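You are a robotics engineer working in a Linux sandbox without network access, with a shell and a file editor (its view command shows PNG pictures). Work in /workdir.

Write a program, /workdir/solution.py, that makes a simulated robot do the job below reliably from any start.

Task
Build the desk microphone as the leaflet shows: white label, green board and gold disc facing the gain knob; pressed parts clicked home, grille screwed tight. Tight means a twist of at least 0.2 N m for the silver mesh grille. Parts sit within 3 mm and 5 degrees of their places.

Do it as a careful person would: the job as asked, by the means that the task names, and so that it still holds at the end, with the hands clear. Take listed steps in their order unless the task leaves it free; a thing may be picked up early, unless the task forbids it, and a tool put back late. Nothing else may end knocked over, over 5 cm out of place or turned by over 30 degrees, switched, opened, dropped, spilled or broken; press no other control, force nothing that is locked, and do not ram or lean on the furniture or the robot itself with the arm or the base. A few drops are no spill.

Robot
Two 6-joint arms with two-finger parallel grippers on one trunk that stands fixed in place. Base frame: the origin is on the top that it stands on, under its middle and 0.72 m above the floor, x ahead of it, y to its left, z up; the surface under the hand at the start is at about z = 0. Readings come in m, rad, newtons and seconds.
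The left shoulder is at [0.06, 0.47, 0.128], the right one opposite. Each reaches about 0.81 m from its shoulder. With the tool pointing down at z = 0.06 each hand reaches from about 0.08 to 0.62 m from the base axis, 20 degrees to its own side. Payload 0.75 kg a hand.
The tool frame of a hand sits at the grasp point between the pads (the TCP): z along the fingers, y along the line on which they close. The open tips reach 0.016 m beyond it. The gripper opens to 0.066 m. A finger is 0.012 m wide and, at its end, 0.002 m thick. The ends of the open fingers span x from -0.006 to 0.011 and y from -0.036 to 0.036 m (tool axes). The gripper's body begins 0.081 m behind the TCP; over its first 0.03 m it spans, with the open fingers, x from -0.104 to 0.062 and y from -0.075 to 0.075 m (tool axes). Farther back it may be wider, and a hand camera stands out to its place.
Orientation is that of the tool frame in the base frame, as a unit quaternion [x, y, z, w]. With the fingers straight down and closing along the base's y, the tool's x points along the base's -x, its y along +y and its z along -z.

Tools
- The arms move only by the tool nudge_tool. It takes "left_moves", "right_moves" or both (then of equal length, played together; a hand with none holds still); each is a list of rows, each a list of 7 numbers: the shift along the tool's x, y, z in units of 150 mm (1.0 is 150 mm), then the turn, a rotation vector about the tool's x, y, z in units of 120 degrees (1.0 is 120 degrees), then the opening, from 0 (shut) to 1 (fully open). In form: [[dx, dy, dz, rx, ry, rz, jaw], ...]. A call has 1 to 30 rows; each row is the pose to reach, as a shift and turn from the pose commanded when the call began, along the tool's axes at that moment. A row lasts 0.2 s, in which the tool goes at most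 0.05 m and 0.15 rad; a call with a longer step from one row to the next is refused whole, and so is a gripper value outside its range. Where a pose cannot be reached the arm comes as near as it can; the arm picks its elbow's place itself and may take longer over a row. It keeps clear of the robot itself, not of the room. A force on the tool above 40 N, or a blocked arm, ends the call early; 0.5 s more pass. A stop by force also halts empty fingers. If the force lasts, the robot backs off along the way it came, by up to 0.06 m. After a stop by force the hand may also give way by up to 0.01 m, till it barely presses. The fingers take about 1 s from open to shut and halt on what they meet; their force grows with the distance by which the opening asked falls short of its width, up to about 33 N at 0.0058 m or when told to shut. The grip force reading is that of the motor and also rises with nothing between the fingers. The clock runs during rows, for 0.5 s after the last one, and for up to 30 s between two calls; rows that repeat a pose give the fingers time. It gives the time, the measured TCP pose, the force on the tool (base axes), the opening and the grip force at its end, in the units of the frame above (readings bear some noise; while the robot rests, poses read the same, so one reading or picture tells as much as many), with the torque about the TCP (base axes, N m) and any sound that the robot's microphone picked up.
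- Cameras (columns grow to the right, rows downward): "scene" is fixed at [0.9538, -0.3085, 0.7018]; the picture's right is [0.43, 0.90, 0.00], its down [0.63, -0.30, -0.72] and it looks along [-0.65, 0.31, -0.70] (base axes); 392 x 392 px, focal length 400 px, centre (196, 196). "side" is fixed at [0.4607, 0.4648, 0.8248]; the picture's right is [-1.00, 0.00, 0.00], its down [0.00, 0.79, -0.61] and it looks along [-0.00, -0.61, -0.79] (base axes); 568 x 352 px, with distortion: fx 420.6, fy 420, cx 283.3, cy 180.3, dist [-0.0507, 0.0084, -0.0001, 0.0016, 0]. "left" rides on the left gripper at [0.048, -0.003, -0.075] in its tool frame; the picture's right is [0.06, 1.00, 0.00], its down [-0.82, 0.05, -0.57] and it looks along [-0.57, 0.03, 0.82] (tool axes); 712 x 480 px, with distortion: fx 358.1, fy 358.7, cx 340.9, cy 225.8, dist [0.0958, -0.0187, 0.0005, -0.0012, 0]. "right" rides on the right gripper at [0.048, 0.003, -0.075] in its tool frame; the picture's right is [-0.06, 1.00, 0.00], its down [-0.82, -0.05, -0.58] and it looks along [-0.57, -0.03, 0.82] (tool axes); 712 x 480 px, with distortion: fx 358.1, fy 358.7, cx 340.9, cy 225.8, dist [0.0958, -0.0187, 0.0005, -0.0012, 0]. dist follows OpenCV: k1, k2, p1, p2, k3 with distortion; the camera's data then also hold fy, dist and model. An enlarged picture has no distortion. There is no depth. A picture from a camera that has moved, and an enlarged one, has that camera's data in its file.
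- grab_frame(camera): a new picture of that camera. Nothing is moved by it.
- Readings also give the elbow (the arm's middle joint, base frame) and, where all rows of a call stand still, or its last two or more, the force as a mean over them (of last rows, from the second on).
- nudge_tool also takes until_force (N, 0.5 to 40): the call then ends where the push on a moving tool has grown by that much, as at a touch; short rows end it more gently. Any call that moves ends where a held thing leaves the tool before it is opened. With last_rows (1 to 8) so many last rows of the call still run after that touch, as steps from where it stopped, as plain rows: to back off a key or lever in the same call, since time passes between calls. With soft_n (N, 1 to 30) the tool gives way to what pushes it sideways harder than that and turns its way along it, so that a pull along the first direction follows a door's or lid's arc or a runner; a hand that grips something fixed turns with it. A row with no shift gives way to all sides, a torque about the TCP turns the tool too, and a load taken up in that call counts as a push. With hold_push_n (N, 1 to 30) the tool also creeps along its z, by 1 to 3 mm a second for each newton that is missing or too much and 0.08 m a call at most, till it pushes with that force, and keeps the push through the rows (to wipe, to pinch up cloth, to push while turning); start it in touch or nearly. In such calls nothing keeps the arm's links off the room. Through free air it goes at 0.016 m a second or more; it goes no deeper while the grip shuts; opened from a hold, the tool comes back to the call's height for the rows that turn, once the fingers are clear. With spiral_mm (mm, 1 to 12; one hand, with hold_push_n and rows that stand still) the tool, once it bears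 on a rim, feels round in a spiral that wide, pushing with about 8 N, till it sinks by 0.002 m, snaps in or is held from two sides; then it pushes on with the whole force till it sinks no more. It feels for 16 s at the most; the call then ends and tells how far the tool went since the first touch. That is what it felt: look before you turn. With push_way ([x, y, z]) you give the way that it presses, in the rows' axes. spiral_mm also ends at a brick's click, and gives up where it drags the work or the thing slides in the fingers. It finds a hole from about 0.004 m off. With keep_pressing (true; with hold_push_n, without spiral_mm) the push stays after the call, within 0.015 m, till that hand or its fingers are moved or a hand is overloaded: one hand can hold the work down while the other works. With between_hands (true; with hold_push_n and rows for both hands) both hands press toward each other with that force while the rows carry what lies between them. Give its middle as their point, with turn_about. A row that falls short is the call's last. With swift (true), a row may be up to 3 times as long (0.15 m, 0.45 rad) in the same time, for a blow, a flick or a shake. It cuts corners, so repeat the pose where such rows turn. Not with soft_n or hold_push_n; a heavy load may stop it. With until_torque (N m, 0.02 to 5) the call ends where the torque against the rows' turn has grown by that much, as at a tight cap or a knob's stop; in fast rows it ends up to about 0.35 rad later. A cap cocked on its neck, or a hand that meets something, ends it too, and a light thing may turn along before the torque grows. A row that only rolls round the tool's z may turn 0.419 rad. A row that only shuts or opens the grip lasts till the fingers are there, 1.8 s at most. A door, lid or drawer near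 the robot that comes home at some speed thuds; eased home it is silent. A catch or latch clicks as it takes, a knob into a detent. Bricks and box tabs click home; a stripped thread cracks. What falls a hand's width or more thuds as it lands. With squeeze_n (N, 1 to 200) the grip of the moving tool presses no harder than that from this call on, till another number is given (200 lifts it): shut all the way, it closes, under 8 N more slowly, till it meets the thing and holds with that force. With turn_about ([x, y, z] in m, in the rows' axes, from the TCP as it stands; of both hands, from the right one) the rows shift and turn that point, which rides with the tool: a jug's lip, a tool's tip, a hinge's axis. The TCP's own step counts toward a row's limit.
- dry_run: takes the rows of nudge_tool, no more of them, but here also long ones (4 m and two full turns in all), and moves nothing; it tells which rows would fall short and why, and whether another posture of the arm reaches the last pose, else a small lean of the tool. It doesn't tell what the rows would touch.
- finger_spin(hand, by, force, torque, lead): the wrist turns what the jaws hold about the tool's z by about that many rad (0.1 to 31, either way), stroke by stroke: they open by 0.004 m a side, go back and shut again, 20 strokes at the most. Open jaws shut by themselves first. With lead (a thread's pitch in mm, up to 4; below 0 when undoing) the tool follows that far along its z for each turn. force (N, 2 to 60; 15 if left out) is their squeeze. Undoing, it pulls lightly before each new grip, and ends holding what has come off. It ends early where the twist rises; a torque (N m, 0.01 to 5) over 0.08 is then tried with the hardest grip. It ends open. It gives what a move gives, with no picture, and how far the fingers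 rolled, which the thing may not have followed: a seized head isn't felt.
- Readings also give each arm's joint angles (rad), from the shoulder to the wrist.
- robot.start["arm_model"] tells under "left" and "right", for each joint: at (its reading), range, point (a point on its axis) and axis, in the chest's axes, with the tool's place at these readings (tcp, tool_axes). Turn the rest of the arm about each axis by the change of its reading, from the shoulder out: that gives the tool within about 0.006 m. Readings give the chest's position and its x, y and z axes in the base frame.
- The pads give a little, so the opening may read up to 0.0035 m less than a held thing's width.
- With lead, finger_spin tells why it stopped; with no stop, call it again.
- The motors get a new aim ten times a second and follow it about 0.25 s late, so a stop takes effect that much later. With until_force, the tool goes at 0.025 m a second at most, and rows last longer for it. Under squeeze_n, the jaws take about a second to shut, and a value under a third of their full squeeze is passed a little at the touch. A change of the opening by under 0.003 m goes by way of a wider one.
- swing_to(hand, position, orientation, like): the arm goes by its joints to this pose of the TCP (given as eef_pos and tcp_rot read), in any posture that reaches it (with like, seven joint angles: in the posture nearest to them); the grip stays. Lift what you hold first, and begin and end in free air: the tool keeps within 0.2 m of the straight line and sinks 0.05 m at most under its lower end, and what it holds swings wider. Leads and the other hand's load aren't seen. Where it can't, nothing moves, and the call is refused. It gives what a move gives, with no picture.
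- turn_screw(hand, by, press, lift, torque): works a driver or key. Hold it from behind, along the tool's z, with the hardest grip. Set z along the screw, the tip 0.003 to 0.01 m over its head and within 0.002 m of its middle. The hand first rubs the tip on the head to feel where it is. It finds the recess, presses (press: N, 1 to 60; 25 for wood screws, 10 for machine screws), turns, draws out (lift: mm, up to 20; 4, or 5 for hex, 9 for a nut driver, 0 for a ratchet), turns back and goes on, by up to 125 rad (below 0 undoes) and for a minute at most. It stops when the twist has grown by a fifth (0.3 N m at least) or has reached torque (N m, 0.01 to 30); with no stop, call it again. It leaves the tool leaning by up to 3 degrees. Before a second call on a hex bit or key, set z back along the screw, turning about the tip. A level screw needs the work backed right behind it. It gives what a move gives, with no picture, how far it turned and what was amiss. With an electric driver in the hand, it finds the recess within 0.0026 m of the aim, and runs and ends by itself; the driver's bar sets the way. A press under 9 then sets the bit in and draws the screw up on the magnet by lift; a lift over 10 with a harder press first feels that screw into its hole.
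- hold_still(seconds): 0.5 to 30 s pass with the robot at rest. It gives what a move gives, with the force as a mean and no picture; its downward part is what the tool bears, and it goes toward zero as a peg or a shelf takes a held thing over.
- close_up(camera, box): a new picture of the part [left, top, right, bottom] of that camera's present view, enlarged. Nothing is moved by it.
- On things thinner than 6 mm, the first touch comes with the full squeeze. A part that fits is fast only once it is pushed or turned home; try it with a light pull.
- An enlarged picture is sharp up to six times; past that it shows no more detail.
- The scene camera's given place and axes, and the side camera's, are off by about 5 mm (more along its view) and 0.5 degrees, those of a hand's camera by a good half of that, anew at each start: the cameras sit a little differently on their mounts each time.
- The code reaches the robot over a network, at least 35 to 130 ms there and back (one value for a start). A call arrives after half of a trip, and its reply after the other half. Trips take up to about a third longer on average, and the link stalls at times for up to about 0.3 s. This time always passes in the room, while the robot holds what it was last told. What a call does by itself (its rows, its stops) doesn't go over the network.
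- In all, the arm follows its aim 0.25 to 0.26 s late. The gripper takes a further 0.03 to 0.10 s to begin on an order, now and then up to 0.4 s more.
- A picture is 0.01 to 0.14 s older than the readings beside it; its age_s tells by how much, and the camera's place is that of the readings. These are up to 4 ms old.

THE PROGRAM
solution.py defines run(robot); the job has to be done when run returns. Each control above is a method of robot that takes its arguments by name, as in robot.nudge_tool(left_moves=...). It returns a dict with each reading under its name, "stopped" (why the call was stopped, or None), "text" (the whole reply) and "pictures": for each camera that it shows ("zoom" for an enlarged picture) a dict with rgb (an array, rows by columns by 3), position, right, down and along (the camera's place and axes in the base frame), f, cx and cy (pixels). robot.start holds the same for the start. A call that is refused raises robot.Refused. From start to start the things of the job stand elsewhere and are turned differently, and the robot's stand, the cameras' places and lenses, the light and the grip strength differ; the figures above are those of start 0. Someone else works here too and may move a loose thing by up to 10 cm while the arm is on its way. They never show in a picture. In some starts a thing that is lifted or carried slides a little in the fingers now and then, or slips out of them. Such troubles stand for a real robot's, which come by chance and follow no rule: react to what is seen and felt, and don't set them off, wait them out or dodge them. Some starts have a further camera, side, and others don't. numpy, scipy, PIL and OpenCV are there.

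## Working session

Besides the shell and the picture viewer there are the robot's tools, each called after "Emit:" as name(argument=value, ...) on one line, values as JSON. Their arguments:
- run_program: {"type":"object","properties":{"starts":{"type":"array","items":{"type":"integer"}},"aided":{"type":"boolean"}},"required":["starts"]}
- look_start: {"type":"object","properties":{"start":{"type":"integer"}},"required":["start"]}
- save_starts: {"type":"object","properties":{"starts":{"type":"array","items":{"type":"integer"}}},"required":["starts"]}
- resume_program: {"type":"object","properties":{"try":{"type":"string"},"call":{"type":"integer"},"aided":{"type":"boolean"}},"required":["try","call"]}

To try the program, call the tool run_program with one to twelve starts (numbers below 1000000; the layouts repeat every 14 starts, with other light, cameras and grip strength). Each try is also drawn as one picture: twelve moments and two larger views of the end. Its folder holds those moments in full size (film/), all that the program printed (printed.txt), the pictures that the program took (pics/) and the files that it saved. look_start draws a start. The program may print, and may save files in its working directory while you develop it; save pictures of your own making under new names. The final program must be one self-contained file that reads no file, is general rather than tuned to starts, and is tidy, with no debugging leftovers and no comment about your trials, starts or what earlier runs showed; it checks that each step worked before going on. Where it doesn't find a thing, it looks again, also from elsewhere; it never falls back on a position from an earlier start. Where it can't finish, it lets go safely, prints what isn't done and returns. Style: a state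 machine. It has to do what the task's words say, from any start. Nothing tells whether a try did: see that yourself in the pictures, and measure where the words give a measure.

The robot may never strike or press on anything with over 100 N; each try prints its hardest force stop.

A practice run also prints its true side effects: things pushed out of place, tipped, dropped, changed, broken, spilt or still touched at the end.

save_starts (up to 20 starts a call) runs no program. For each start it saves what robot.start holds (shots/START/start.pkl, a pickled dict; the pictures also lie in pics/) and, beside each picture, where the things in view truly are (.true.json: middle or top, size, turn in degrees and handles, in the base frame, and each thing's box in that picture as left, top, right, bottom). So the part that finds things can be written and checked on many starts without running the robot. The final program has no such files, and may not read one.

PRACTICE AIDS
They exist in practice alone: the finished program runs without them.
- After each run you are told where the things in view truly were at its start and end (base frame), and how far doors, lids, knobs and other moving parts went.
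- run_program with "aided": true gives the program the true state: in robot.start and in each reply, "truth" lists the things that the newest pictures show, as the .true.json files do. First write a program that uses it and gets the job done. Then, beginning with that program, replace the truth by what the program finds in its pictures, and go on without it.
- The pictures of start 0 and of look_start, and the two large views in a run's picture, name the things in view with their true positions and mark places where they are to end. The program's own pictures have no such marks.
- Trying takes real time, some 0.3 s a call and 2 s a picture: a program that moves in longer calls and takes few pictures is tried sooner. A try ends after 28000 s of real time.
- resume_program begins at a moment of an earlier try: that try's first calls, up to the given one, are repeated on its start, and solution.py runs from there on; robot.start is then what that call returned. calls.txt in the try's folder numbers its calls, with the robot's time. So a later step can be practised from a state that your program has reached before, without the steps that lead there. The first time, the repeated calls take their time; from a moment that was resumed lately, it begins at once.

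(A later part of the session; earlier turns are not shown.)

```bash
cd /workdir && cat bench.py && cat parts.py
```

```text
from arm import *


# ---------------------------------------------------------------- the bench

class Handling(NamedTuple):
    """How a part is held and put in, in mm and degrees."""
    height: float  # of the pads above its foot
    tilts: tuple  # of the hand, so that its camera sees the part's foot
    gates: tuple  # heights above its seat at which its foot has to pass a rim
    asides: tuple  # how far beside the assembly it may be held so as not to hide it, the best first
    clicks: bool = False
    thread: float = 0  # height above its seat at which it begins to be screwed
    spacing: float = 10  # between the headings from which it can be gripped


STEPS = {
    "knob": Handling(7.5, (20, 28, 36), (6.7,), (0, 30), clicks=True),
    "mount": Handling(21, (20, 30), (10,), (60,), clicks=True),
    "chassis": Handling(83, (12, 18), (11.8,), (70,), clicks=True),
    "tube": Handling(15, (32, 40), (68, 5), (65,)),
    "ring": Handling(7.5, (22, 26, 30), (18,), (0,)),
    "capsule": Handling(23, (15, 25, 35), (8,), (0,), clicks=True, spacing=90),
    "grille": Handling(15, (32, 40), (48, 7.7), (65,), thread=3.3),
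    "foam": Handling(15, (32, 40), (46.5,), (70,)),
}
FULL_REACH = 0.597
VIEW_BACK = 0.09
LEEWAY = 0.022


def grip_pose(height, tilt, heading=0.0):
    """The tool's pose, in a part's frame, with the pads on its axis at that height."""
    R = hand_frame(heading, tilt)
    return pose(UP * height - R @ PAD, R)


def span(name, grip):
    """The part's width between the pads."""
    ways = grip[:3, 1] * np.c_[[-1, 1]]
    return sum(0.1 - min(cast(KIT[name].body, carry(grip, PAD) - 0.1 * way, way[None])[0][0], 0.1) for way in ways)


def opening(name, grip):
    return min(span(name, grip) + 22 * MM, OPEN_WIDTH)


def viewpoint(T):
    """The pose from which the camera takes in a part gripped at T, and what is under it."""
    return T @ pose((0.035, 0, -VIEW_BACK))


def overlooks(goal, step):
    """Where a part can wait, above and short of its goal, while the camera takes in the assembly."""
    ahead = level(heading_of(-goal[:3, 0]))
    offset = UP * (step.gates[0] * MM + LEEWAY) - 0.04 * ahead
    return [pose(goal[:3, 3] + offset + aside * MM * np.cross(UP, ahead), goal[:3, :3]) for aside in np.outer(step.asides, (-1, 1)).ravel()]


class Room:
    """The free room. Things count as upright cylinders, save those around `axis`, and the leaflet as a wedge beside the board."""

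    def __init__(self, bench, axis=None):
        self.board = bench.board
        posts = [(0, 0, 0.06, 9), (0, 0, 9, 0.29 if bench.board is None else BOARD_TOP)]
        for name, T in bench.places.items():
            for piece in shifted(bench.body(name), T):
                points = corners([piece])
                middle = (points.min(0) + points.max(0))[:2] / 2
                posts.append((*middle, np.linalg.norm(points[:, :2] - middle, axis=1).max(), points[:, 2].max()))
        self.posts = np.array([post for post in posts if axis is None or np.hypot(*(axis[:2] - post[:2])) > post[2]])

    def clearance(self, points):
        beside = np.hypot(points[:, :1] - self.posts[:, 0], points[:, 1:2] - self.posts[:, 1]) - self.posts[:, 2]
        return np.maximum(beside, points[:, 2:] - self.posts[:, 3]).min()

    def leaflet_clearance(self, points):
        if self.board is None:
            return np.inf
        x, y, z = abs(carry(inverse(self.board), points)).T
        return np.max([x - 0.34, y - 0.39, z - 0.26, 0.88 * (0.16 - y) + 0.47 * z], axis=0).min()

    def link_clearance(self, arm, q):
        shoulder, elbow, wrist, _ = arm.skeleton(q)
        return self.leaflet_clearance(np.r_[np.linspace(shoulder, elbow, 24), np.linspace(elbow, wrist, 12) - UP * 0.04])

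    def strain(self, arm, poses, points):
        """How awkward the worst of these poses is for the arm; infinite if it can't take one."""
        worst = 0.0
        for T in poses:
            q, reach = arm.posture(T)
            if reach > FULL_REACH or q[BEND] < 15 * DEG or abs(q[TWIST]) > 125 * DEG or (abs(q - arm.limits.mean(1)) > np.ptp(arm.limits, axis=1) / 2 - 0.1).any():
                return np.inf
            hand = carry(T, points)
            room = self.clearance(hand)
            if room < 2 * MM:
                return np.inf
            excess = np.array([(reach - 0.53) / 0.03, (reach - 0.575) / 0.008, abs(q[TWIST]) / (70 * DEG), (40 * DEG - q[BEND]) / (10 * DEG),
                               (0.022 - room) / 0.007, (0.018 - min(self.leaflet_clearance(hand), self.link_clearance(arm, q))) / 0.007])
            worst = max(worst, (np.maximum(excess, 0) ** 2).sum())
        return worst


class Bench:
    """What is known of the things on the table, how to find them, and how the arms get about among them."""

    def __init__(self, rig):
        self.rig, self.board, self.woods = rig, None, {}
        self.places, self.seats, self.front = {}, {"stand": np.eye(4)}, None

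    def body(self, name, without=None):
        """A thing's solids. The stand counts with all that is built on it, the knob last to mark its front."""
        if name != "stand":
            return KIT[name].body
        built = [each for each in self.seats if each != without]
        return [piece for each in built[2:] + built[:2] for piece in shifted(KIT[each].body, self.seats[each])]

    def floor(self, points):
        """The height of the board or the table under each point."""
        return np.where((abs(carry(inverse(self.board), points))[..., :2] < BOARD_HALF).all(-1), BOARD_TOP, 0)

    def settle(self, name, T):
        """Notes that a thing stands upright at T."""
        self.places[name] = upright([*T[:2, 3], self.floor(T[:3, 3])], yaw_of(T))
        if name == "stand":
            self.front = yaw_of(T)

    def travel(self, arm, T, load=()):
        """Swings the arm to the pose, lifted by its shoulder as far as the things on the table need."""
        room, points = Room(self), np.array([*hand_points(max(arm.width, arm.jaw * OPEN_WIDTH)), *load])
        start, end = arm.q, arm.posture(T)[0]

        def merit(lift):
            path = np.linspace(start, end, 30) + lift
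            hand = np.concatenate([carry(arm.tool_at(q), points) for q in path])
            links = min(room.link_clearance(arm, q) for q in path[2:-2:3])
            return min(room.clearance(hand), room.leaflet_clearance(hand) + 0.02, links + 0.055, 0.05) + 0.005 * lift[SHOULDER]

        lift = max((-np.eye(6)[SHOULDER] * angle * DEG for angle in range(0, 41, 4)), key=merit)
        stations = [start, start + lift, end + lift, end] if lift.any() else [start, end]
        arm.track([q for a, b in zip(stations, stations[1:]) for q in arm.swing(a, b)])

    def park(self, arm, load=(), heading=0.0, tilt=25 * DEG):
        T = pose(arm.shoulder * (1, 1, 0) + 0.3 * level(heading) + 0.36 * UP, hand_frame(heading, tilt))
        if np.linalg.norm(arm.tool[:3, 3] - T[:3, 3]) > 0.05:
            self.travel(arm, T, load)

    def pick_strain(self, room, arm, name, grip):
        poses = [backed(self.places[name] @ grip, back) for back in (0, VIEW_BACK / 2, VIEW_BACK)]
        return room.strain(arm, poses + [raised(poses[0], 0.04)], hand_points(opening(name, grip)))

    def put_strain(self, room, arm, name, grip):
        """The strain of putting the part in, and the pose from which to sight the assembly before that."""
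        goal, step = self.places["stand"] @ KIT[name].seat @ grip, STEPS[name]
        hand = hand_points(opening(name, grip))
        strain = room.strain(arm, [goal, raised(goal, step.gates[0] * MM + LEEWAY), viewpoint(goal)], hand)
        if np.isinf(strain):
            return strain, None
        laden = np.r_[hand, carry(inverse(grip), corners(KIT[name].body))]
        options = [(max(strain, room.strain(arm, [T], laden)) + 3 * (i // 2), T) for i, T in enumerate(overlooks(goal, step))]
        return min(options, key=lambda option: option[0])

    def plan_grip(self, name, busy):
        """The arm and the grip (the tool's pose in the part's frame) that serve best both to pick the part and to put it in."""
        step, seat, options = STEPS[name], self.places["stand"] @ KIT[name].seat, []
        here, there = Room(self, self.places[name][:3, 3]), Room(self, seat[:3, 3])
        for arm in self.rig.arms.values():
            for tilt in step.tilts:
                grips = [grip_pose(step.height * MM, tilt * DEG, heading * DEG) for heading in np.arange(0, 360, step.spacing)]
                puts = np.array([self.put_strain(there, arm, name, grip)[0] for grip in grips])
                picks = np.array([self.pick_strain(here, arm, name, grip) for grip in grips])
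                total = picks + (puts if KIT[name].keyed else puts.min()) + 0.5 * (arm is not busy)
                options.append((total.min(), arm, grips[total.argmin()]))
        strain, arm, grip = min(options, key=lambda option: option[0])
        if np.isinf(strain):
            raise Setback(f"no arm has room to take the {KIT[name].title} to its seat")
        return arm, grip

    def plan_overlook(self, arm, name, held):
        """The best pose from which to bring the held part to its seat, or None."""
        seat = self.places["stand"] @ KIT[name].seat
        grips = [spun(np.eye(4), angle * DEG) @ inverse(held) for angle in range(0, 360, 360 if KIT[name].keyed else 10)]
        room = Room(self, seat[:3, 3])
        strain, T = min((self.put_strain(room, arm, name, grip) for grip in grips), key=lambda option: option[0])
        return T if np.isfinite(strain) else None

    def plan_strokes(self, axis):
        """The arm, the grip on an upright axis and half the stroke for screwing. The hand leans only if it can't reach otherwise."""
        room, options = Room(self, axis[:3, 3]), []
        for arm in self.rig.arms.values():
            for tilt in range(0, 31, 5):
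                grip = pose(UP * 0.032, hand_frame(heading_of(axis[:3, 3] - arm.shoulder) - yaw_of(axis), tilt * DEG))
                half = (50 if tilt else 120) * DEG
                poses = [spun(axis, angle) @ grip for angle in (-half - 15 * DEG, 0, half)]
                options.append((room.strain(arm, poses, hand_points(OPEN_WIDTH)) + (8 + tilt / 5 if tilt else 0), arm, grip, half))
        strain, *plan = min(options, key=lambda option: option[0])
        if np.isinf(strain):
            raise Setback("no arm reaches the top of the microphone")
        return plan

    def view(self, camera, points=None, margin=0.01):
        picture = self.rig.look(camera, points, margin)
        return picture, hue_maps(picture, self.woods[camera])

    def take_stock(self, camera):
        """Finds the board if it isn't known yet, and its colour in this camera. Gives a wide picture, or None if that fails."""
        picture = self.rig.look(camera)
        if self.board is None:
            self.board = find_board(picture)
        wood = None if self.board is None else wood_colour(picture, self.board)
        if wood is not None:
            self.woods[camera] = wood
        return picture if camera in self.woods else None

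    def scan(self, camera, wide, margin):
        """Enlarged pictures of the board and a margin around it, with the known things wiped from their colour maps."""
        middles = grid(*(np.linspace(0.085 - half - margin, half + margin - 0.085, int((half + margin) / 0.09) + 1) for half in BOARD_HALF))
        middles = carry(self.board, np.c_[middles, np.zeros(len(middles))])
        tile = np.array([(x, y, z) for x in (-0.085, 0.085) for y in (-0.085, 0.085) for z in (0, 0.08)]) @ self.board[:3, :3].T
        views = [self.view(camera, middle + tile, 0.02) for middle in middles[wide.holds(wide.project(middles), -30)]]
        for name, T in self.places.items():
            for view in views:
                blank(*view, shifted(self.body(name), T))
        return views

    def identify(self, name, camera, views, margin):
        """Looks closely at the likeliest places of a thing, and notes the one that bears it out."""
        part, body, best = KIT[name], self.body(name), (0.19, None, None)
        places = on_board(self.board, margin, np.clip(min(part.radius, part.height) / 5, 2 * MM, 5 * MM))
        places[:, 2] = self.floor(places)
        rest = upright((0, 0, 0), yaw_of(self.board) if self.front is None else self.front)
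        guesses, tried = sorted((guess for view in views for guess in likely_places(*view, body, rest, places)), key=lambda guess: -guess[0]), []
        for match, T in guesses:
            if len(tried) == 6 or (best[1] is not None and match < 0.7 * guesses[0][0]):
                break
            if all(np.linalg.norm(T[:3, 3] - other) > 0.015 for other in tried):
                tried.append(T[:3, 3])
                view = self.view(camera, corners(shifted(body, T)), 0.015)
                fit = locate(view[0], body, T, doubt([4 * MM, 4 * MM, 0.2 * MM], [0.1 * DEG, 0.1 * DEG, 2 * DEG]))
                best = max(best, (fit.support * colour_match(*view, body, fit.T), fit.T, view), key=lambda option: option[0])
        _, T, view = best
        if T is not None:
            self.settle(name, facing(*view, body, T, 0 if self.front is None else 0.3) if part.keyed else T)
            for view in views:
                blank(*view, shifted(body, T))

    def outlooks(self, free_arms):
        """The cameras to search with: the fixed ones, then those of the hands from above the table."""
        yield from (camera for camera in ("scene", "side") if camera in self.rig.lenses)
        for arm in free_arms:
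            for heading in (25, 60):
                self.park(arm, heading=-np.sign(arm.shoulder[1]) * heading * DEG, tilt=10 * DEG)
                yield arm.side
            self.park(arm)

    def find(self, names, free_arms):
        """Searches for those things, the bulkiest first, on the board and around it."""
        names = sorted(names, key=lambda name: -KIT[name].radius ** 2 * KIT[name].height)
        for camera in self.outlooks(free_arms):
            wide = self.take_stock(camera)
            for margin in (0.03, 0.15) if wide else ():
                views = self.scan(camera, wide, margin)
                for name in names:
                    if name not in self.places:
                        self.identify(name, camera, views, margin)
                if all(name in self.places for name in names):
                    return
from vision import *


# ---------------------------------------------------------------- the kit

BOARD_TOP = 7 * MM
SHAFT = pose((0, -40 * MM, 0))
DISC = pose((0, 0, 24.7 * MM), turn((np.pi / 2, 0, 0)))


class Part:
    """A part of the kit, with its frame at the middle of its foot. A keyed part's last solid marks its front, toward -y."""

    def __init__(self, title, solids, seat, keyed=False):
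        self.title, self.keyed = title, keyed
        self.body = placed(solids, np.eye(4))
        self.seat = pose(np.array(seat) * MM)
        points = corners(self.body)
        self.radius, self.height = np.hypot(points[:, 0], points[:, 1]).max(), points[:, 2].max()


KIT = {
    "stand": Part("desk stand", [
        Lathe("black", [(0, 0), (64.6, 0), (66, 1.4), (66, 10.7), (65.3, 11.8), (35, 17), (0, 17)], smooth=True),
        rod("black", 9, 17, 50.1), peg("silver", 4.95, 50.1, 60, 1.2), rod("black", 2.9, 17, 24.6, SHAFT),
        Lathe("silver", [(2.9, 24.7), (0, 24.7)], SHAFT)], (0, 0, 0), keyed=True),
    "knob": Part("gain knob", [
        Lathe("orange", [(0, 0), (8.8, 0), (8.8, 12.3), (8.1, 13.7), (0, 13.7)], smooth=True),
        Lathe("silver", [(6.8, 14), (0, 14)])], (0, -40, 18)),
    "mount": Part("shock mount", [
        sleeve("black", 25.44, 29, 11.9, 31.8), rod("black", 15.65, 0, 19.6), peg("silver", 4.95, 19.6, 29.5, 1.1),
        Lathe("white", [(29.1, 15.5), (29.1, 27.6)], arc=30.5 * DEG)], (0, 0, 50), keyed=True),
    "chassis": Part("chassis", [
        rod("black", 23, 0, 22), Lathe("silver", [(20.2, 22), (20.2, 23), (18.55, 27), (0, 27)]),
        box("silver", (-17, 17), (-4, 4), (27, 78)), Lathe("silver", [(0, 78), (20.07, 78), (20.07, 86), (18.55, 90), (0, 90)]),
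        peg("silver", 5, 90, 98, 1.3), box("green", (-14.2, 14.2), (-4.3, -3), (28, 77.5))], (0, 0, 70), keyed=True),
    "tube": Part("body tube", [sleeve("blue", 21.35, 23.05, 0, 50)], (0, 0, 92)),
    "ring": Part("trim ring", [sleeve("gold", 21.3, 24, 0, 10)], (0, 0, 142)),
    "capsule": Part("capsule", [
        box("white", (-8.9, 8.9), (-8.9, 8.9), (0, 9.9)),
        Lathe("black", [(0, -4.9), (14.4, -4.9), (14.9, -4.4), (14.9, 4.4), (14.4, 4.9), (0, 4.9)], DISC, smooth=True),
        Lathe("gold", [(13.6, 5.3), (0, 5.3)], DISC)], (0, 0, 160), keyed=True),
    "grille": Part("mesh grille", [
        Lathe("mesh", [(0, 0), (23.5, 0), (23.5, 49.9)]), Lathe("silver", [(23.5, 49.9), (21.15, 56.2), (0, 56.2)])], (0, 0, 152.3)),
    "foam": Part("foam windscreen", [
        Lathe("red", [(0, 0), (28, 0), (29, 3), (29, 40), (27, 47), (21, 53), (11, 56), (0, 57)], smooth=True)], (0, 0, 162)),
}
```

```bash
cd /workdir && cat search.py && cat devrun.py xp3.py stub.py
```

```text
from parts import *


# ---------------------------------------------------------------- finding things

# Mean and spread of brightness, redness and blueness, as logarithms of ratios to the board's wood.
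COLOURS = {
    "wood": ((-0.08, 0, 0), (0.22, 0.04, 0.07)), "black": ((-1.1, -0.11, 0.22), (0.33, 0.08, 0.14)),
    "silver": ((-0.1, -0.12, 0.22), (0.35, 0.06, 0.08)), "orange": ((-0.3, 0.35, -0.25), (0.3, 0.12, 0.22)),
    "green": ((-0.9, -0.55, 0), (0.35, 0.2, 0.25)), "blue": ((-0.6, -0.45, 0.68), (0.4, 0.2, 0.17)),
    "gold": ((-0.45, 0.14, -0.48), (0.35, 0.08, 0.22)), "red": ((-0.6, 0.85, 0.18), (0.35, 0.15, 0.14))}
HUES = {name: i for i, name in enumerate([*COLOURS, "mesh"])}
HUES["white"] = HUES["silver"]
BOARD_HALF = np.array([0.3, 0.15])
BOARD = placed([box("wood", (-300, 300), (-150, 150), (-7, 0))], np.eye(4))


def grid(xs, ys):
    return np.stack(np.meshgrid(xs, ys), -1).reshape(-1, 2)


def on_board(board, margin, spacing):
    """Evenly spaced points in the board's plane, up to `margin` beyond its edges."""
    flat = grid(*(np.arange(-half - margin, half + margin + 1e-6, spacing) for half in BOARD_HALF))
    return carry(board, np.c_[flat, np.zeros(len(flat))])


def find_board(picture):
    """The board is the rectangle of its size that is warmer in colour than what lies around it."""
    cell, xs, ys = 0.01, np.arange(-0.2, 1.0, 0.01), np.arange(-0.7, 0.7, 0.01)
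    places = np.c_[grid(xs, ys), np.full(len(xs) * len(ys), BOARD_TOP)]
    pixels = picture.project(places).reshape(len(ys), len(xs), 2)
    rgb = sample(picture.smooth, pixels) + 8
    warmth = np.log(rgb[..., 0] / rgb[..., 2])
    valid = (picture.holds(pixels) & (rgb[..., 1] > 75) & (warmth < 0.9) & (warmth > -0.2)).astype(np.float32)
    offsets, best = grid(*[np.arange(-37, 38) * cell] * 2), (-np.inf, None)
    for yaw in np.arange(0, np.pi, 3 * DEG):
        beyond = (abs(offsets @ turn(UP * yaw)[:2, :2]) - BOARD_HALF).max(1).reshape(75, 75)
        means = []
        for zone, least in ((beyond < 0, 0.6), ((beyond > 0) & (beyond < 0.035), 0.3)):
            total, share = (cv2.filter2D(image, -1, zone / zone.sum(), borderType=cv2.BORDER_CONSTANT) for image in (warmth * valid, valid))
            means.append(total / np.maximum(share, least) if least > 0.5 else (total + 0.01) / (share + 0.02))
        contrast = (means[0] - means[1]).ravel()
        best = max(best, (contrast.max(), upright(places[contrast.argmax()], yaw)), key=lambda pair: pair[0])
    fit = locate(picture, BOARD, best[1], doubt([8 * MM, 8 * MM, 0.1 * MM], [1e-3, 1e-3, 2 * DEG]))
    return upright([*fit.T[:2, 3], BOARD_TOP], yaw_of(fit.T)) if best[0] > 0.1 and fit.support > 0.2 else None


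def wood_colour(picture, board):
    """The board's colour in this picture, or None if too little of it shows."""
    points = on_board(board, -0.03, 0.01)
    pixels = picture.project(points)
    shown = picture.holds(pixels) & (cast(picture.screen, picture.eye, points - picture.eye)[0] > 1)
    if shown.sum() < 100:
        return None
    rgb = sample(picture.smooth, pixels[None, shown])[0] + 8
    warmth = np.log(rgb[:, 0] / rgb[:, 2])
    plain = (warmth > 0.2) & (warmth < 0.9) & (rgb[:, 1] > 75)
    return np.median(rgb[plain], axis=0) if plain.sum() > 60 else None


def hue_maps(picture, wood):
    """For each of HUES, how likely each pixel is to show it."""
    logs = np.log((picture.smooth + 8) / np.float32(wood))
    features = np.stack([logs.mean(2), logs[..., 0] - logs[..., 1], logs[..., 2] - logs[..., 1]], -1)
    odds = np.array([(1 + (((features - np.float32(mean)) / np.float32(spread)) ** 2).sum(2) / 6) ** -4.5 for mean, spread in COLOURS.values()])
    maps = odds / (odds.sum(0) + 0.002)
    return np.r_[maps, [maps[HUES["silver"]] + maps[HUES["black"]]]]


def silhouette(picture, body, T, size=48, span=1.3):
    """A square of pixels around the body, how far their rays go to meet it, and the number of the solid met (-1 for none)."""
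    body = shifted(body, T)
    shown = picture.project(corners(body))
    middle, half = (shown.min(0) + shown.max(0)) / 2, span / 2 * np.ptp(shown, axis=0).max()
    pixels = middle + grid(*[np.linspace(-half, half, size)] * 2)
    depth, solid = cast(body, picture.eye, picture.rays(pixels))
    return pixels, depth, np.where(np.isfinite(depth), solid, -1)


class Pattern:
    """Coloured points on a body's visible side, and points just around it that should differ from their neighbours."""

    def __init__(self, picture, body, T, count=80):
        pixels, depth, solid = silhouette(picture, body, T)
        inside = solid >= 0
        away, nearest = distance_transform_edt(~inside.reshape(48, 48), return_indices=True)
        nearest = (nearest[0] * 48 + nearest[1]).ravel()
        around = (away.ravel() > 1.5) & (away.ravel() < 4.5)
        hues = np.array([HUES[s.colour] for s, _ in body])[solid[nearest]]
        share = np.bincount(hues[inside], minlength=len(HUES))[hues] + 1.0
        rng = np.random.default_rng(0)
        chosen = np.concatenate([rng.choice(len(pixels), count, p=odds / odds.sum()) for odds in (inside / np.sqrt(share) + 1e-12, around + 1e-12)])
        self.offsets = picture.eye + picture.rays(pixels[chosen]) * np.minimum(depth[nearest][chosen, None], 9) - T[:3, 3]
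        self.hues, inside = hues[chosen], inside[chosen]
        self.zones = np.array([inside & (self.hues == hue) for hue in np.unique(self.hues[inside])] + [~inside], np.float32).T

    def match(self, picture, maps, places):
        """How well the picture's colours agree, from 0 to 1, with the body at each of the places."""
        pixels = picture.project(places[:, None] + self.offsets)
        shown = picture.holds(pixels, 0)
        u, v = np.where(shown[..., None], pixels.round(), 0).astype(int).transpose(2, 0, 1)
        likeness = (maps[self.hues, v, u] * shown) @ self.zones / np.maximum(shown @ self.zones, 1)
        inner = np.exp(np.log(likeness[:, :-1] + 0.01) @ self.zones[:, :-1].sum(0) / max(self.zones[:, :-1].sum(), 1))
        return inner * (1 - likeness[:, -1]) * np.clip(shown.mean(1) * 2 - 0.6, 0, 1)


def likely_places(picture, maps, body, rest, places, count=3):
    """The best matching of the places for a body that rests in the pose `rest`, as (match, pose) pairs."""
    places = places[picture.holds(picture.project(places + UP * 0.02), 0)]
    blocks, scores = np.floor(places[:, :2] / 0.12), np.zeros(len(places))
    for block in np.unique(blocks, axis=0):
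        here = (blocks == block).all(1)
        scores[here] = Pattern(picture, body, pose(places[here].mean(0)) @ rest).match(picture, maps, places[here] + rest[:3, 3])
    found = []
    while len(found) < count and len(places) and scores.max() > 0.06:
        best = scores.argmax()
        found.append((scores[best], pose(places[best]) @ rest))
        scores[np.linalg.norm(places - places[best], axis=1) < 0.02] = 0
    return found


def colour_match(picture, maps, body, T):
    return Pattern(picture, body, T, 200).match(picture, maps, T[None, :3, 3])[0]


def blank(picture, maps, body):
    """Wipes from the colour maps what the body covers."""
    mask = np.zeros(maps.shape[1:], np.uint8)
    for piece in body:
        outline = np.clip(picture.project(corners([piece])), -3000, 3000).round().astype(np.int32)
        cv2.fillConvexPoly(mask, cv2.convexHull(outline), 1)
    maps[:, mask > 0] = 0


def front_evidence(picture, maps, body, T):
    """Whether the body's front mark shows where it should (above 0), or is missing there (below 0)."""
    pixels, depth, _ = silhouette(picture, body[-1:], T, 30, 2.2)
    seen = (cast(shifted(body[:-1], T) + picture.screen, picture.eye, picture.rays(pixels))[0] > depth) & picture.holds(pixels)
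    if not seen.any():
        return 0.0
    likeness = sample(maps[HUES[body[-1][0].colour]], pixels[None])[0]
    inner, outer = likeness[seen].mean(), likeness[np.isinf(depth)].mean()
    return min(seen.mean() * 20, 1) * (inner * max(1 - 3 * outer, 0) - 0.15)


def facing(picture, maps, body, T, trust):
    """The turn of the body that the picture bears out best; that of T has a head start of `trust`."""
    cov, options = doubt(0.5 * MM, [0.3 * DEG, 0.3 * DEG, 4 * DEG]), []
    for step in range(24):
        turned = T @ upright((0, 0, 0), step * 15 * DEG)
        fit = refine([picture], body, turned, turned, cov, cov, 1)
        evidence = front_evidence(picture, maps, body, fit.T)
        options.append((fit.support + max(2 * evidence, 0.3 * evidence) + 0.2 * (step % 6 == 0) + trust * (step == 0), step, fit.T))
    return max(options)[2]
"""dev wrapper: logs states, fits and truth; pickles the job at each state for resuming"""
import job as J, bench as B, arm as A, pickle, sys, time, traceback, os, re
from job import *
from dev import NAMES, truthd
from shapes_dev import draw
np.set_printoptions(linewidth=200,suppress=True,precision=3)
U=np.array([MM,MM,MM,DEG,DEG,DEG])
def fmt(s): return ' '.join('%.1f'%v for v in s/U)
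G=dict(n=0,truth={},k=0,t=0,job=None)
LOG=None
def log(*a): print(*a,file=LOG,flush=True)
class Spy:
    def __init__(s,robot): s.robot=robot; s.start=robot.start; s.Refused=robot.Refused; s.note(robot.start)
    def note(s,r):
        for n,t in truthd(r.get('truth') or []).items():
            o=G['truth'].get(n); G['truth'][n]=t
            if o and 'tilt' in t and 'shirt' not in n and not G.get('trace') and (np.linalg.norm(np.subtract(o['centre'],t['centre']))>.004 or abs(o['tilt']-t['tilt'])>3):
                j=G['job']
                if not(j and j.held and j.todo and NAMES[j.name]==n): log('      TRUTH',G['n'],n,o['centre'],'->',t['centre'],'yaw',o['yaw'],t['yaw'],'tilt',t['tilt'])
    def __getattr__(s,name):
        def f(**k):
            j=G['job']; key=j and j.arm and j.arm.side+'_moves'
            if name=='nudge_tool' and G.get('state')=='carry' and j.name in G.get('drop',()) and key in k and len(k[key])>=7 and j.held:
                G['drop']=[n for n in G['drop'] if n!=j.name]; rows=k[key]; i=int(np.random.default_rng(G['n']).integers(1,len(rows)-4)); w=min((j.arm.width+.012)/.066,1)
                rows=rows[:i]+[r[:6]+[w] for r in rows[i:i+3]]; r=s.robot.nudge_tool(**{key:rows}); log('      DROP',j.name,'row',i,'of',len(k[key]),np.round(r[j.arm.side+'_eef_pos'],3)); G['n']+=1
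                r=dict(s.robot.nudge_tool(**{key:[[0]*7]*5})); r['stopped']='the held thing left the tool'
            else: r=getattr(s.robot,name)(**k)
            G['n']+=1; s.note(r); G['t']=r.get('time_s',G['t'])
            if 'left_eef_pos' in r:
                w=' | '.join(l for l in r['text'].split('\n') if not re.match(r'(left|right|chest|time)[_ ]',l))
                if w.strip() or r['stopped']: log('      SAID',G['n'],w[:300])
            if G.get('trace') and 'left_eef_pos' in r and G['job'].arm:
                a=G['job'].arm; sd=a.side; t=G['truth']; g=t.get(NAMES['grille'],{}); st=t.get(NAMES['stand'],{})
                log('   #%d rows %d'%(G['n'],len(k.get(sd+'_moves',()))),(np.array(r[sd+'_eef_pos'])*1e3).round(1),'q',np.degrees(np.array(r[sd+'_joint angles'])[a.used]).round(1),'F',r[sd+'_ft_force'],'M',r[sd+'_moment'],'w%.1f'%(r[sd+'_grip_width']*1e3),'g',g.get('centre'),g.get('yaw'),g.get('tilt'),'s',st.get('yaw'),st.get('tilt'))
            if G['n']>=G.get('until',1e9): raise KeyError('enough')
            return r
        return f
real_locate=J.locate
def spy_locate(pic,body,T,cov,*a):
    f=real_locate(pic,body,T,cov,*a); who=sys._getframe(1).f_code.co_name; G['k']+=1
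    log('    %d %s s%.2f n%d d %s'%(G['n'],who,f.support,f.count,fmt(step_between(T,f.T))))
    if G.get('dump',1):
        cv2.imwrite('o/%04d_%d_%s.jpg'%(G['n'],G['k'],who),draw(pic,[(body,f.T,(0,255,0))])[::-1,::-1,::-1],[1,88])
        pickle.dump(dict(png=cv2.imencode('.jpg',pic.rgb,[1,97])[1],camera=pic.camera,f=pic.f,centre=pic.centre,screen=pic.screen,body=body,T=T,cov=cov,fit=f.T),open('o/%04d_%d_%s.pkl'%(G['n'],G['k'],who),'wb'))
    return f
J.locate=B.locate=A.locate=spy_locate
real_measure=Job.measure
def measure(s):
    g=real_measure(s); M=inverse(s.seat.T)@s.arm.tool@s.held.T; rel=step_between(np.eye(4),M)
    if not s.part.keyed: rel[3:]=np.cross(UP,M[:3,2])
    t=G['truth'].get(NAMES[s.name]); st=G['truth'].get(NAMES['stand']); tr=''
    if t and st: tr='true z %.0f xy %s tilt %s'%((t['foot_top_z'][0]-.007-s.part.seat[2,3])/MM,(carry(inverse(upright(st['centre'],st['yaw']*DEG)),t['centre'])-s.part.seat[:3,3])[:2].__truediv__(MM).round(0),t['tilt'])
    log('  REL',fmt(rel),'c%d'%s.catches,'F',s.arm.force.round(0),'w',s.arm.width,tr); return g
Job.measure=measure
real_refit=Job.refit_held
def refit(s,*a):
    b=s.slid(); p=real_refit(s,*a)
    if abs(s.slid()-b)>2*MM: log('  SLID %s %.1f -> %.1f lean %.1f'%(s.name,b/MM,s.slid()/MM,lean_of(s.grip@s.held.T)/DEG))
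    return p
Job.refit_held=refit
def wrap_state(name):
    f=getattr(Job,name)
    def g(s):
        if sys._getframe(1).f_code.co_name=='run':
            st=G['truth'].get(NAMES['stand'],{}); log('%d t%.0f STATE %s %s %s'%(G['n'],G['t'],name,s.todo[:1],s.arm and s.arm.side),*([st.get('centre'),st.get('yaw')] if name=='choose' else [])); r=s.rig.robot; s.rig.robot=None
            if name in('choose','carry','align','screw','grasp','recover','inspect','press'): pickle.dump((s,name,{k:v for k,v in G.items() if k!='job'}),open('st/%04d.pkl'%G['n'],'wb'))
            s.rig.robot=r
        G['state']=name; G['trace']=name in('regrasp','stroke','tighten')
        try: return f(s)
        except Exception as e: log('  SETBACK',e); raise
    g.__name__=name; setattr(Job,name,g)
for n in 'search choose approach grasp carry align enter press release inspect regrip screw regrasp stroke tighten advance put_back recover give_up finish'.split(): wrap_state(n)
def run(robot,resume=None,**opt):
    global LOG
    LOG=open('log.txt','w'); os.makedirs('o',exist_ok=True); os.makedirs('st',exist_ok=True); t0=time.time()
    if resume:
        job,state,g=pickle.load(open('/workdir/runs/'+resume,'rb')); G.update(g); job.rig.robot=Spy(robot)
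    else:
        job,state=Job(Spy(robot)),'search'
        job.rig.lenses={c:dict(p,rgb=np.zeros(p['rgb'].shape[:2],np.bool_)) for c,p in job.rig.lenses.items()}
    G['job']=job; G.update(opt)
    try: job.run(getattr(job,state))
    except Exception: log(traceback.format_exc()); print(traceback.format_exc()[-600:])
    print('calls',G['n'],'sim %.0f real %.0f'%(G['t'],time.time()-t0))
"""drops every part, then saves pictures"""
import devrun,pickle
from devrun import *
def run(robot):
    devrun.LOG=open('log.txt','w'); os.makedirs('o',exist_ok=True); os.makedirs('st',exist_ok=True)
    job=Job(Spy(robot)); G['job']=job; G['dump']=0
    job.rig.lenses={c:dict(p,rgb=np.zeros(p['rgb'].shape[:2],np.bool_)) for c,p in job.rig.lenses.items()}
    job.search(); G['drop']=list(STEPS)
    for name in 'foam grille capsule ring tube chassis mount knob'.split():
        job.todo=[name]; state=job.choose
        try:
            while state!=job.align: state=state()
        except Setback as e: pass
        try:
            job.held=None; job.arm.set_jaw(OPEN_WIDTH); job.bench.park(job.arm); job.rig.call('hold_still',seconds=2); job.rig.call('grab_frame',camera='scene')
        except Setback as e: pass
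        log('FELL',name,G['truth'][NAMES[name]])
    for a in job.rig.arms.values(): job.bench.park(a)
    job.rig.call('grab_frame',camera='scene'); job.rig.call('grab_frame',camera='scene')
    r=job.rig.robot; job.rig.robot=None; pickle.dump((job,'search',{k:v for k,v in G.items() if k!='job'}),open('st/end.pkl','wb')); log('END',G['n'])
import sys; sys.path.insert(0,'/workdir')
import devrun
def run(robot): devrun.run(robot)
```

```bash
cd /workdir && cat vision.py
```

```text
import re
from typing import NamedTuple

import cv2
import numpy as np
from scipy.ndimage import distance_transform_edt, maximum_filter, uniform_filter1d
from scipy.spatial import ConvexHull
from scipy.spatial.transform import Rotation

MM = 0.001
DEG = np.pi / 180
UP = np.array([0.0, 0.0, 1.0])


# ---------------------------------------------------------------- rigid poses

def pose(position=(0, 0, 0), rotation=None):
    T = np.eye(4)
    T[:3, 3] = position
    if rotation is not None:
        T[:3, :3] = rotation
    return T


def turn(vector):
    return Rotation.from_rotvec(vector).as_matrix()


def turn_vector(R):
    return Rotation.from_matrix(R).as_rotvec()


def upright(position, yaw=0.0):
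    return pose(position, turn(UP * yaw))


def inverse(T):
    return pose(-T[:3, :3].T @ T[:3, 3], T[:3, :3].T)


def carry(T, points):
    return np.asarray(points) @ T[:3, :3].T + T[:3, 3]


def nudged(T, step):
    """T shifted by step[:3] and turned about its own origin by step[3:], both in base axes."""
    return pose(T[:3, 3] + step[:3], turn(step[3:]) @ T[:3, :3])


def step_between(A, B):
    """The step for which nudged(A, step) is B."""
    return np.r_[B[:3, 3] - A[:3, 3], turn_vector(B[:3, :3] @ A[:3, :3].T)]


def unit(v):
    return v / np.maximum(np.linalg.norm(v, axis=-1, keepdims=True), 1e-12)


def wrap(angle):
    return (angle + np.pi) % (2 * np.pi) - np.pi


def yaw_of(T):
    return np.arctan2(T[1, 0] - T[0, 1], T[0, 0] + T[1, 1])


def heading_of(vector):
    return np.arctan2(vector[1], vector[0])


def level(heading):
    return np.array([np.cos(heading), np.sin(heading), 0])


def lean_of(T):
    return np.arccos(np.clip(T[2, 2], -1, 1))


def doubt(shift, tilt, lever=(0, 0, 0)):
    """Covariance of a step: standard shifts, and standard turns about a pivot `lever` behind the origin."""
    A = np.eye(6)
    A[:3, 3:] = np.cross(np.eye(3), lever).T
    return A @ np.diag(np.r_[np.ones(3) * shift, np.ones(3) * tilt] ** 2) @ A.T


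# ---------------------------------------------------------------- solids

class Lathe:
    """A surface of revolution. The (radius, height) profile, in mm, has the material on its left."""

    def __init__(self, colour, profile, place=None, smooth=False, arc=np.pi):
        self.colour, self.smooth, self.arc = colour, smooth, arc
        self.place = np.eye(4) if place is None else place
        self.profile = np.array(profile, float) * MM
        run = unit(np.diff(self.profile, axis=0))
        self.normals = np.c_[run[:, 1], -run[:, 0]]

    def cast(self, eye, rays):
        """How far along each ray the surface is first met."""
        o, d = carry(inverse(self.place), eye), rays @ self.place[:3, :3]
        first = np.full(len(d), np.inf)
        with np.errstate(all="ignore"):
            for (r0, z0), (r1, z1) in zip(self.profile[:-1], self.profile[1:]):
                if abs(z1 - z0) < 1e-7:
                    t = (z0 - o[2]) / d[:, 2]
                    r = np.hypot(o[0] + t * d[:, 0], o[1] + t * d[:, 1])
                    first = np.where((t > 0) & (t < first) & ((r - r0) * (r - r1) <= 0), t, first)
                    continue
                slope = (r1 - r0) / (z1 - z0)
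                r, dr = r0 + slope * (o[2] - z0), slope * d[:, 2]
                a = d[:, 0] ** 2 + d[:, 1] ** 2 - dr ** 2
                b = o[0] * d[:, 0] + o[1] * d[:, 1] - r * dr
                root = np.sqrt(b * b - a * (o[0] ** 2 + o[1] ** 2 - r * r))
                for t in ((-b - root) / a, (-b + root) / a):
                    z = o[2] + t * d[:, 2]
                    met = (t > 0) & (t < first) & ((z - z0) * (z - z1) <= 0)
                    if self.arc < np.pi:
                        met &= abs(np.arctan2(o[0] + t * d[:, 0], -o[1] - t * d[:, 1])) < self.arc
                    first = np.where(met, t, first)
        return first

    def edges(self, eye, spacing):
        """Rows of point, tangent, outward direction and weight along the rims and outlines."""
        o, rows = carry(inverse(self.place), eye), []
        closed = np.allclose(self.profile[0], self.profile[-1])
        last = len(self.normals) - 1

        def add(angle, r, z, tangent, normal, weight):
            out = np.c_[np.sin(angle), -np.cos(angle), 0 * angle]
            if tangent is None:
                along = np.cross(UP, out)
            else:
                along = out * tangent[0] + UP * tangent[1]
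            rows.append(np.c_[out * np.c_[r] + UP * np.c_[z], along, out * normal[0] + UP * normal[1], weight + 0 * angle])

        for i, (r, z) in enumerate(self.profile[:-1] if closed else self.profile):
            if r < 1e-6:
                continue
            sides = self.normals[[i - 1 if i or closed else 0, min(i, last)]]
            count = int(2 * self.arc * r / spacing) + 6
            angle = ((np.arange(count) + 0.5) / count * 2 - 1) * self.arc
            reach = o[0] * np.sin(angle) - o[1] * np.cos(angle) - r
            faces = sum((n[0] * reach + n[1] * (o[2] - z) > 0).astype(int) for n in sides)
            add(angle, r, z, None, unit(sides.sum(0)), np.array([0, 1, 0 if self.smooth else 0.6])[faces])
        for p, q, n in zip(self.profile[:-1], self.profile[1:], self.normals):
            if n[0] < 1e-3:
                continue
            count = int(np.linalg.norm(q - p) / spacing + 0.5)
            r, z = (p + np.c_[(np.arange(count) + 0.5) / max(count, 1)] * (q - p)).T
            cosine = (n[0] * p[0] + n[1] * (p[1] - o[2])) / (n[0] * max(np.hypot(o[0], o[1]), 1e-9))
            for side in (-1, 1):
                if self.arc < np.pi:
                    add(np.full(count, side * self.arc), r, z, unit(q - p), n, 1.0)
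                else:
                    angle = np.arctan2(o[0], -o[1]) + side * np.arccos(np.clip(cosine, -1, 1))
                    add(np.full(count, angle), r, z, unit(q - p), n, float(abs(cosine) < 1))
        return moved_edges(self.place, np.concatenate(rows))

    def corners(self):
        angle = np.arange(12) * np.pi / 6
        return carry(self.place, [(r * np.sin(a), r * np.cos(a), z) for r, z in self.profile for a in angle])


class Block:
    """A convex solid with flat faces, given by its corners in mm."""

    def __init__(self, colour, corners):
        self.colour = colour
        self.points = np.array(corners, float) * MM
        hull = ConvexHull(self.points)
        self.planes = np.unique(hull.equations.round(7), axis=0)
        self.creases = []
        for i, (face, beside) in enumerate(zip(hull.simplices, hull.neighbors)):
            for k, j in enumerate(beside):
                if i < j and hull.equations[i, :3] @ hull.equations[j, :3] < 0.995:
                    self.creases.append((*sorted(np.delete(face, k)), hull.equations[i], hull.equations[j]))
        self.creases.sort(key=lambda crease: crease[:2])

    def cast(self, eye, rays):
        gap, rate = self.planes @ np.r_[eye, 1], rays @ self.planes[:, :3].T
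        t = -gap / np.where(abs(rate) < 1e-12, 1e-12, rate)
        enter = np.where(rate <= -1e-12, t, 0).max(1)
        leave = np.where(rate > -1e-12, t, np.inf).min(1)
        return np.where(enter < leave, enter, np.inf)

    def edges(self, eye, spacing):
        rows = []
        for i, j, a, b in self.creases:
            p, q = self.points[i], self.points[j]
            count = int(np.linalg.norm(q - p) / spacing + 0.5)
            faces = int(a @ np.r_[eye, 1] > 0) + int(b @ np.r_[eye, 1] > 0)
            rest = np.r_[unit(q - p), unit(a[:3] + b[:3]), (0, 1, 0.6)[faces]]
            rows.append(np.c_[p + np.c_[(np.arange(count) + 0.5) / max(count, 1)] * (q - p), np.tile(rest, (count, 1))])
        return np.concatenate(rows)

    def corners(self):
        return self.points


def moved_edges(T, rows):
    R = T[:3, :3]
    return np.c_[carry(T, rows[:, :3]), rows[:, 3:6] @ R.T, rows[:, 6:9] @ R.T, rows[:, 9]]


def box(colour, xs, ys, zs):
    return Block(colour, [(x, y, z) for x in xs for y in ys for z in zs])


def peg(colour, half, foot, top, chamfer):
    levels = ((half, foot), (half, top - chamfer), (half - chamfer, top))
    return Block(colour, [(x * h, y * h, z) for h, z in levels for x in (-1, 1) for y in (-1, 1)])


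def rod(colour, radius, foot, top, place=None):
    return Lathe(colour, [(0, foot), (radius, foot), (radius, top), (0, top)], place)


def sleeve(colour, inner, outer, foot, top):
    return Lathe(colour, [(inner, foot), (outer, foot), (outer, top), (inner, top), (inner, foot)])


def placed(solids, T):
    """A body: a list of (solid, pose) pairs."""
    return [(solid, T) for solid in solids]


def shifted(body, T):
    return [(solid, T @ at) for solid, at in body]


def cast(body, eye, rays):
    """For each ray, how far it goes before it meets the body, and the number of the solid that it meets."""
    if not body:
        return np.full(len(rays), np.inf), np.zeros(len(rays), int)
    each = np.array([solid.cast(carry(inverse(at), eye), rays @ at[:3, :3]) for solid, at in body])
    return each.min(0), each.argmin(0)


def corners(body):
    return np.concatenate([carry(at, solid.corners()) for solid, at in body])


# ---------------------------------------------------------------- pictures

class Picture:
    """An undistorted picture with its camera; `screen` is whatever may hide things in it."""

    def __init__(self, rgb, camera, f, centre, screen=()):
        self.rgb, self.camera, self.f, self.centre = rgb, camera, f, np.array(centre, float)
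        self.eye, self.screen = camera[:3, 3], list(screen)
        self.size = np.array(rgb.shape[1::-1])
        self.smooth = cv2.GaussianBlur(rgb.astype(np.float32), (0, 0), 0.8)
        self.slopes = [cv2.Sobel(self.smooth, cv2.CV_32F, *order, scale=1 / 8) for order in ((1, 0), (0, 1))]

    def reduced(self, factor):
        size = np.maximum((self.size / factor).round().astype(int), 8)
        scale = size[0] / self.size[0]
        rgb = cv2.warpAffine(cv2.GaussianBlur(self.rgb, (0, 0), 0.4 * factor),
                             np.array([[scale, 0, 0], [0, scale, 0]]), tuple(int(v) for v in size))
        return Picture(rgb, self.camera, self.f * scale, self.centre * scale, self.screen)

    def project(self, points):
        local = carry(inverse(self.camera), points)
        return self.centre + self.f * local[..., :2] / np.maximum(local[..., 2:], 1e-3)

    def rays(self, pixels):
        return np.c_[(pixels - self.centre) / self.f, np.ones(len(pixels))] @ self.camera[:3, :3].T

    def holds(self, pixels, border=3):
        return ((pixels > border) & (pixels < self.size - 1 - border)).all(-1)

    def pixel_rates(self, points, origin):
        """How the pixels of points change with a step of their body about its origin."""
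        local = carry(inverse(self.camera), points)
        axes = self.camera[:3, :3].T
        rate = self.f / local[:, 2, None, None] * (axes[:2] - local[:, :2, None] / local[:, 2, None, None] * axes[2])
        return np.concatenate([rate, np.cross((points - origin)[:, None], rate)], 2)


def sample(image, pixels):
    return cv2.remap(image, pixels.astype(np.float32), None, cv2.INTER_LINEAR, borderMode=cv2.BORDER_CONSTANT)


class Outline:
    """The edges that a body at pose T shows in a picture, as points with normals."""

    def __init__(self, picture, body, T, spacing=5.0, border=3):
        self.picture = picture
        body = shifted(body, T)
        distance = np.linalg.norm(corners(body) - picture.eye, axis=1).mean()
        rows = np.concatenate([moved_edges(at, solid.edges(carry(inverse(at), picture.eye), spacing * distance / picture.f))
                               for solid, at in body])
        shown = (rows[:, 9] > 0) & picture.holds(picture.project(rows[:, :3]), border)
        probe = rows[shown, :3] + 0.2 * MM * rows[shown, 6:9]
        shown[shown] = cast(body + picture.screen, picture.eye, probe - picture.eye)[0] > 1
        self.shown, rows = shown, rows[shown]
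        self.points, self.pixels = rows[:, :3], picture.project(rows[:, :3])
        self.rates = picture.pixel_rates(self.points, T[:3, 3])
        along = np.einsum("nij,nj->ni", self.rates[:, :, :3], rows[:, 3:6])
        self.weights = rows[:, 9] * np.minimum(np.linalg.norm(along, axis=1) * distance / picture.f + 0.2, 1)
        self.tangents = unit(along)
        self.normals = self.tangents[:, ::-1] * (-1, 1)
        self.jacobian = np.einsum("ni,nij->nj", self.normals, self.rates)

    def candidates(self, reach, keep=6):
        """Offsets and strengths (0 to 1) of the picture's edges along each normal."""
        offsets = np.arange(-reach - 1, reach + 1.1, 0.5)
        line = self.pixels[:, None] + offsets[:, None] * self.normals[:, None]
        gx, gy = (sum(sample(slope, line + k * self.tangents[:, None]) for k in (-1.5, 0, 1.5)) / 3
                  for slope in self.picture.slopes)
        across, along = (np.sqrt(((gx * v[:, 0, None, None] + gy * v[:, 1, None, None]) ** 2).mean(2))
                         for v in (self.normals, self.tangents))
        contrast = np.maximum(across - 1.5 * along - 0.4 * uniform_filter1d(across, 21, axis=1) - 0.3, 0)
        before, here, after = across[:, :-2], across[:, 1:-1], across[:, 2:]
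        strength = np.where((here > before) & (here >= after), (contrast / (contrast + 3.0))[:, 1:-1], 0)
        places = offsets[1:-1] + 0.25 * (before - after) / np.minimum(before - 2 * here + after, -1e-6)
        best = np.argsort(-strength, axis=1)[:, :keep]
        strength = np.take_along_axis(strength, best, 1)
        return np.where(strength > 0, np.take_along_axis(places, best, 1), 1e3), strength


class Fit:
    """A fitted pose with its covariance, the share of the model's edges that were found, and their number."""

    def __init__(self, T, cov, support=0.0, count=0):
        self.T, self.cov, self.support, self.count = T, cov, support, count


def refine(pictures, body, T, prior, cov, scatter=None, rounds=3):
    """Pulls the body's edges onto the pictures' edges, from T and from starts scattered about it."""
    stiffness, rng = np.linalg.inv(cov), np.random.default_rng(0)
    fit = Fit(T, cov)
    for _ in range(rounds):
        outlines = [o for o in (Outline(p, body, fit.T) for p in pictures) if len(o.points)]
        if sum(len(o.points) for o in outlines) < 12:
            return Fit(T, cov)
        J = np.concatenate([o.jacobian for o in outlines])
        weights = np.concatenate([o.weights for o in outlines])
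        spread = 0.5 if scatter is None else np.percentile(np.sqrt(np.einsum("ni,ij,nj->n", J, scatter, J)), 80)
        places, strengths = map(np.concatenate, zip(*(o.candidates(int(min(3 * spread + 3, 30))) for o in outlines)))
        off, trust = step_between(prior, fit.T), min(1.0, 120 / weights.sum())

        def match(steps, width):
            miss = places - (steps @ J.T)[:, :, None]
            pull = strengths * np.exp(-0.5 * (miss / width) ** 2)
            best = pull.argmax(2)[:, :, None]
            return np.take_along_axis(pull, best, 2)[:, :, 0] * weights, np.take_along_axis(miss, best, 2)[:, :, 0]

        def merit(steps, width):
            return match(steps, width)[0].sum(1) * trust - 0.5 * np.einsum("ki,ij,kj->k", steps + off, stiffness, steps + off)

        steps = np.zeros((1, 6))
        widths = [1.5, 1.0, 0.8]
        if scatter is not None:
            width = max(1.5, spread / 2)
            steps = np.r_[steps, rng.multivariate_normal(np.zeros(6), scatter, 400, method="eigh")]
            steps = steps[np.argsort(-merit(steps, width))[:16]]
            widths = list(np.geomspace(width, 0.8, 8))
        for width in widths:
            pull, miss = match(steps, width)
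            pull *= trust / width ** 2
            H = np.einsum("kn,ni,nj->kij", pull, J, J, optimize=True) + stiffness
            steps = steps + np.linalg.solve(H, ((pull * miss) @ J - (steps + off) @ stiffness)[:, :, None])[:, :, 0]
        best = merit(steps, 1.0).argmax()
        support = match(steps[best:best + 1], 1.0)[0].sum() / weights.sum()
        fit = Fit(nudged(fit.T, steps[best]), np.linalg.inv(H[best]), support, len(J))
        scatter = None
    return fit


def best_shifts(picture, outline, reach, count):
    """The shifts in the picture at which the outline finds most edges of its own direction."""
    gx, gy = picture.slopes
    maps, pad = [], reach + 40
    for angle in np.arange(8) * np.pi / 8:
        c, s = np.float32(np.cos(angle)), np.float32(np.sin(angle))
        contrast = np.maximum(np.sqrt(((c * gx + s * gy) ** 2).mean(2)) - np.sqrt(((c * gy - s * gx) ** 2).mean(2)), 0)
        strength = cv2.GaussianBlur(cv2.dilate(contrast / (contrast + 5), np.ones((3, 3))), (0, 0), 0.8)
        maps.append(np.pad(strength - 0.5 * cv2.blur(strength, (15, 15)), pad, constant_values=0.05))
    bins = np.round(np.arctan2(outline.normals[:, 1], outline.normals[:, 0]) * 8 / np.pi).astype(int) % 8
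    score = np.zeros((2 * reach + 1, 2 * reach + 1))
    for (u, v), k, weight in zip(outline.pixels.round().astype(int) + pad, bins, outline.weights):
        score += weight * maps[k][v - reach:v + reach + 1, u - reach:u + reach + 1]
    rows, columns = np.nonzero(score == maximum_filter(score, 7))
    order = np.argsort(-score[rows, columns])[:count]
    return np.c_[columns[order], rows[order]] - reach


def locate(picture, body, T, cov, tries=4):
    """Finds the body in the picture, given a guess T of covariance cov."""
    outline = Outline(picture, body, T)
    if len(outline.points) < 12:
        return Fit(T, cov)
    rate = outline.rates.mean(0)
    common = rate @ cov @ rate.T
    spread = np.sqrt(np.linalg.eigvalsh(common)[-1])
    if spread < 3:
        return refine([picture], body, T, T, cov, cov)
    extent = np.ptp(outline.pixels, axis=0).max()
    factor = np.clip(min(spread / 5, extent / 70), 1, 4)
    small = picture.reduced(factor) if factor > 1.2 else picture
    factor = picture.f / small.f
    gain = cov @ rate.T @ np.linalg.inv(common + np.eye(2) * (1.5 * factor) ** 2)
    rest = cov - gain @ rate @ cov
    shifts = best_shifts(small, Outline(small, body, T, 3.0, -10), int(min(3.5 * spread / factor + 2, 150)), tries)
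    fits = [refine([small], body, nudged(T, gain @ shift * factor), T, cov, rest, 2) for shift in shifts]
    stiffness = np.linalg.inv(cov)

    def worth(fit):
        off = step_between(T, fit.T)
        return fit.support * min(1.0, 0.5 + fit.count / max(f.count + 1 for f in fits)) - 0.002 * off @ stiffness @ off

    best = max(fits, key=worth)
    return refine([picture], body, best.T, T, cov, 4 * best.cov)
```

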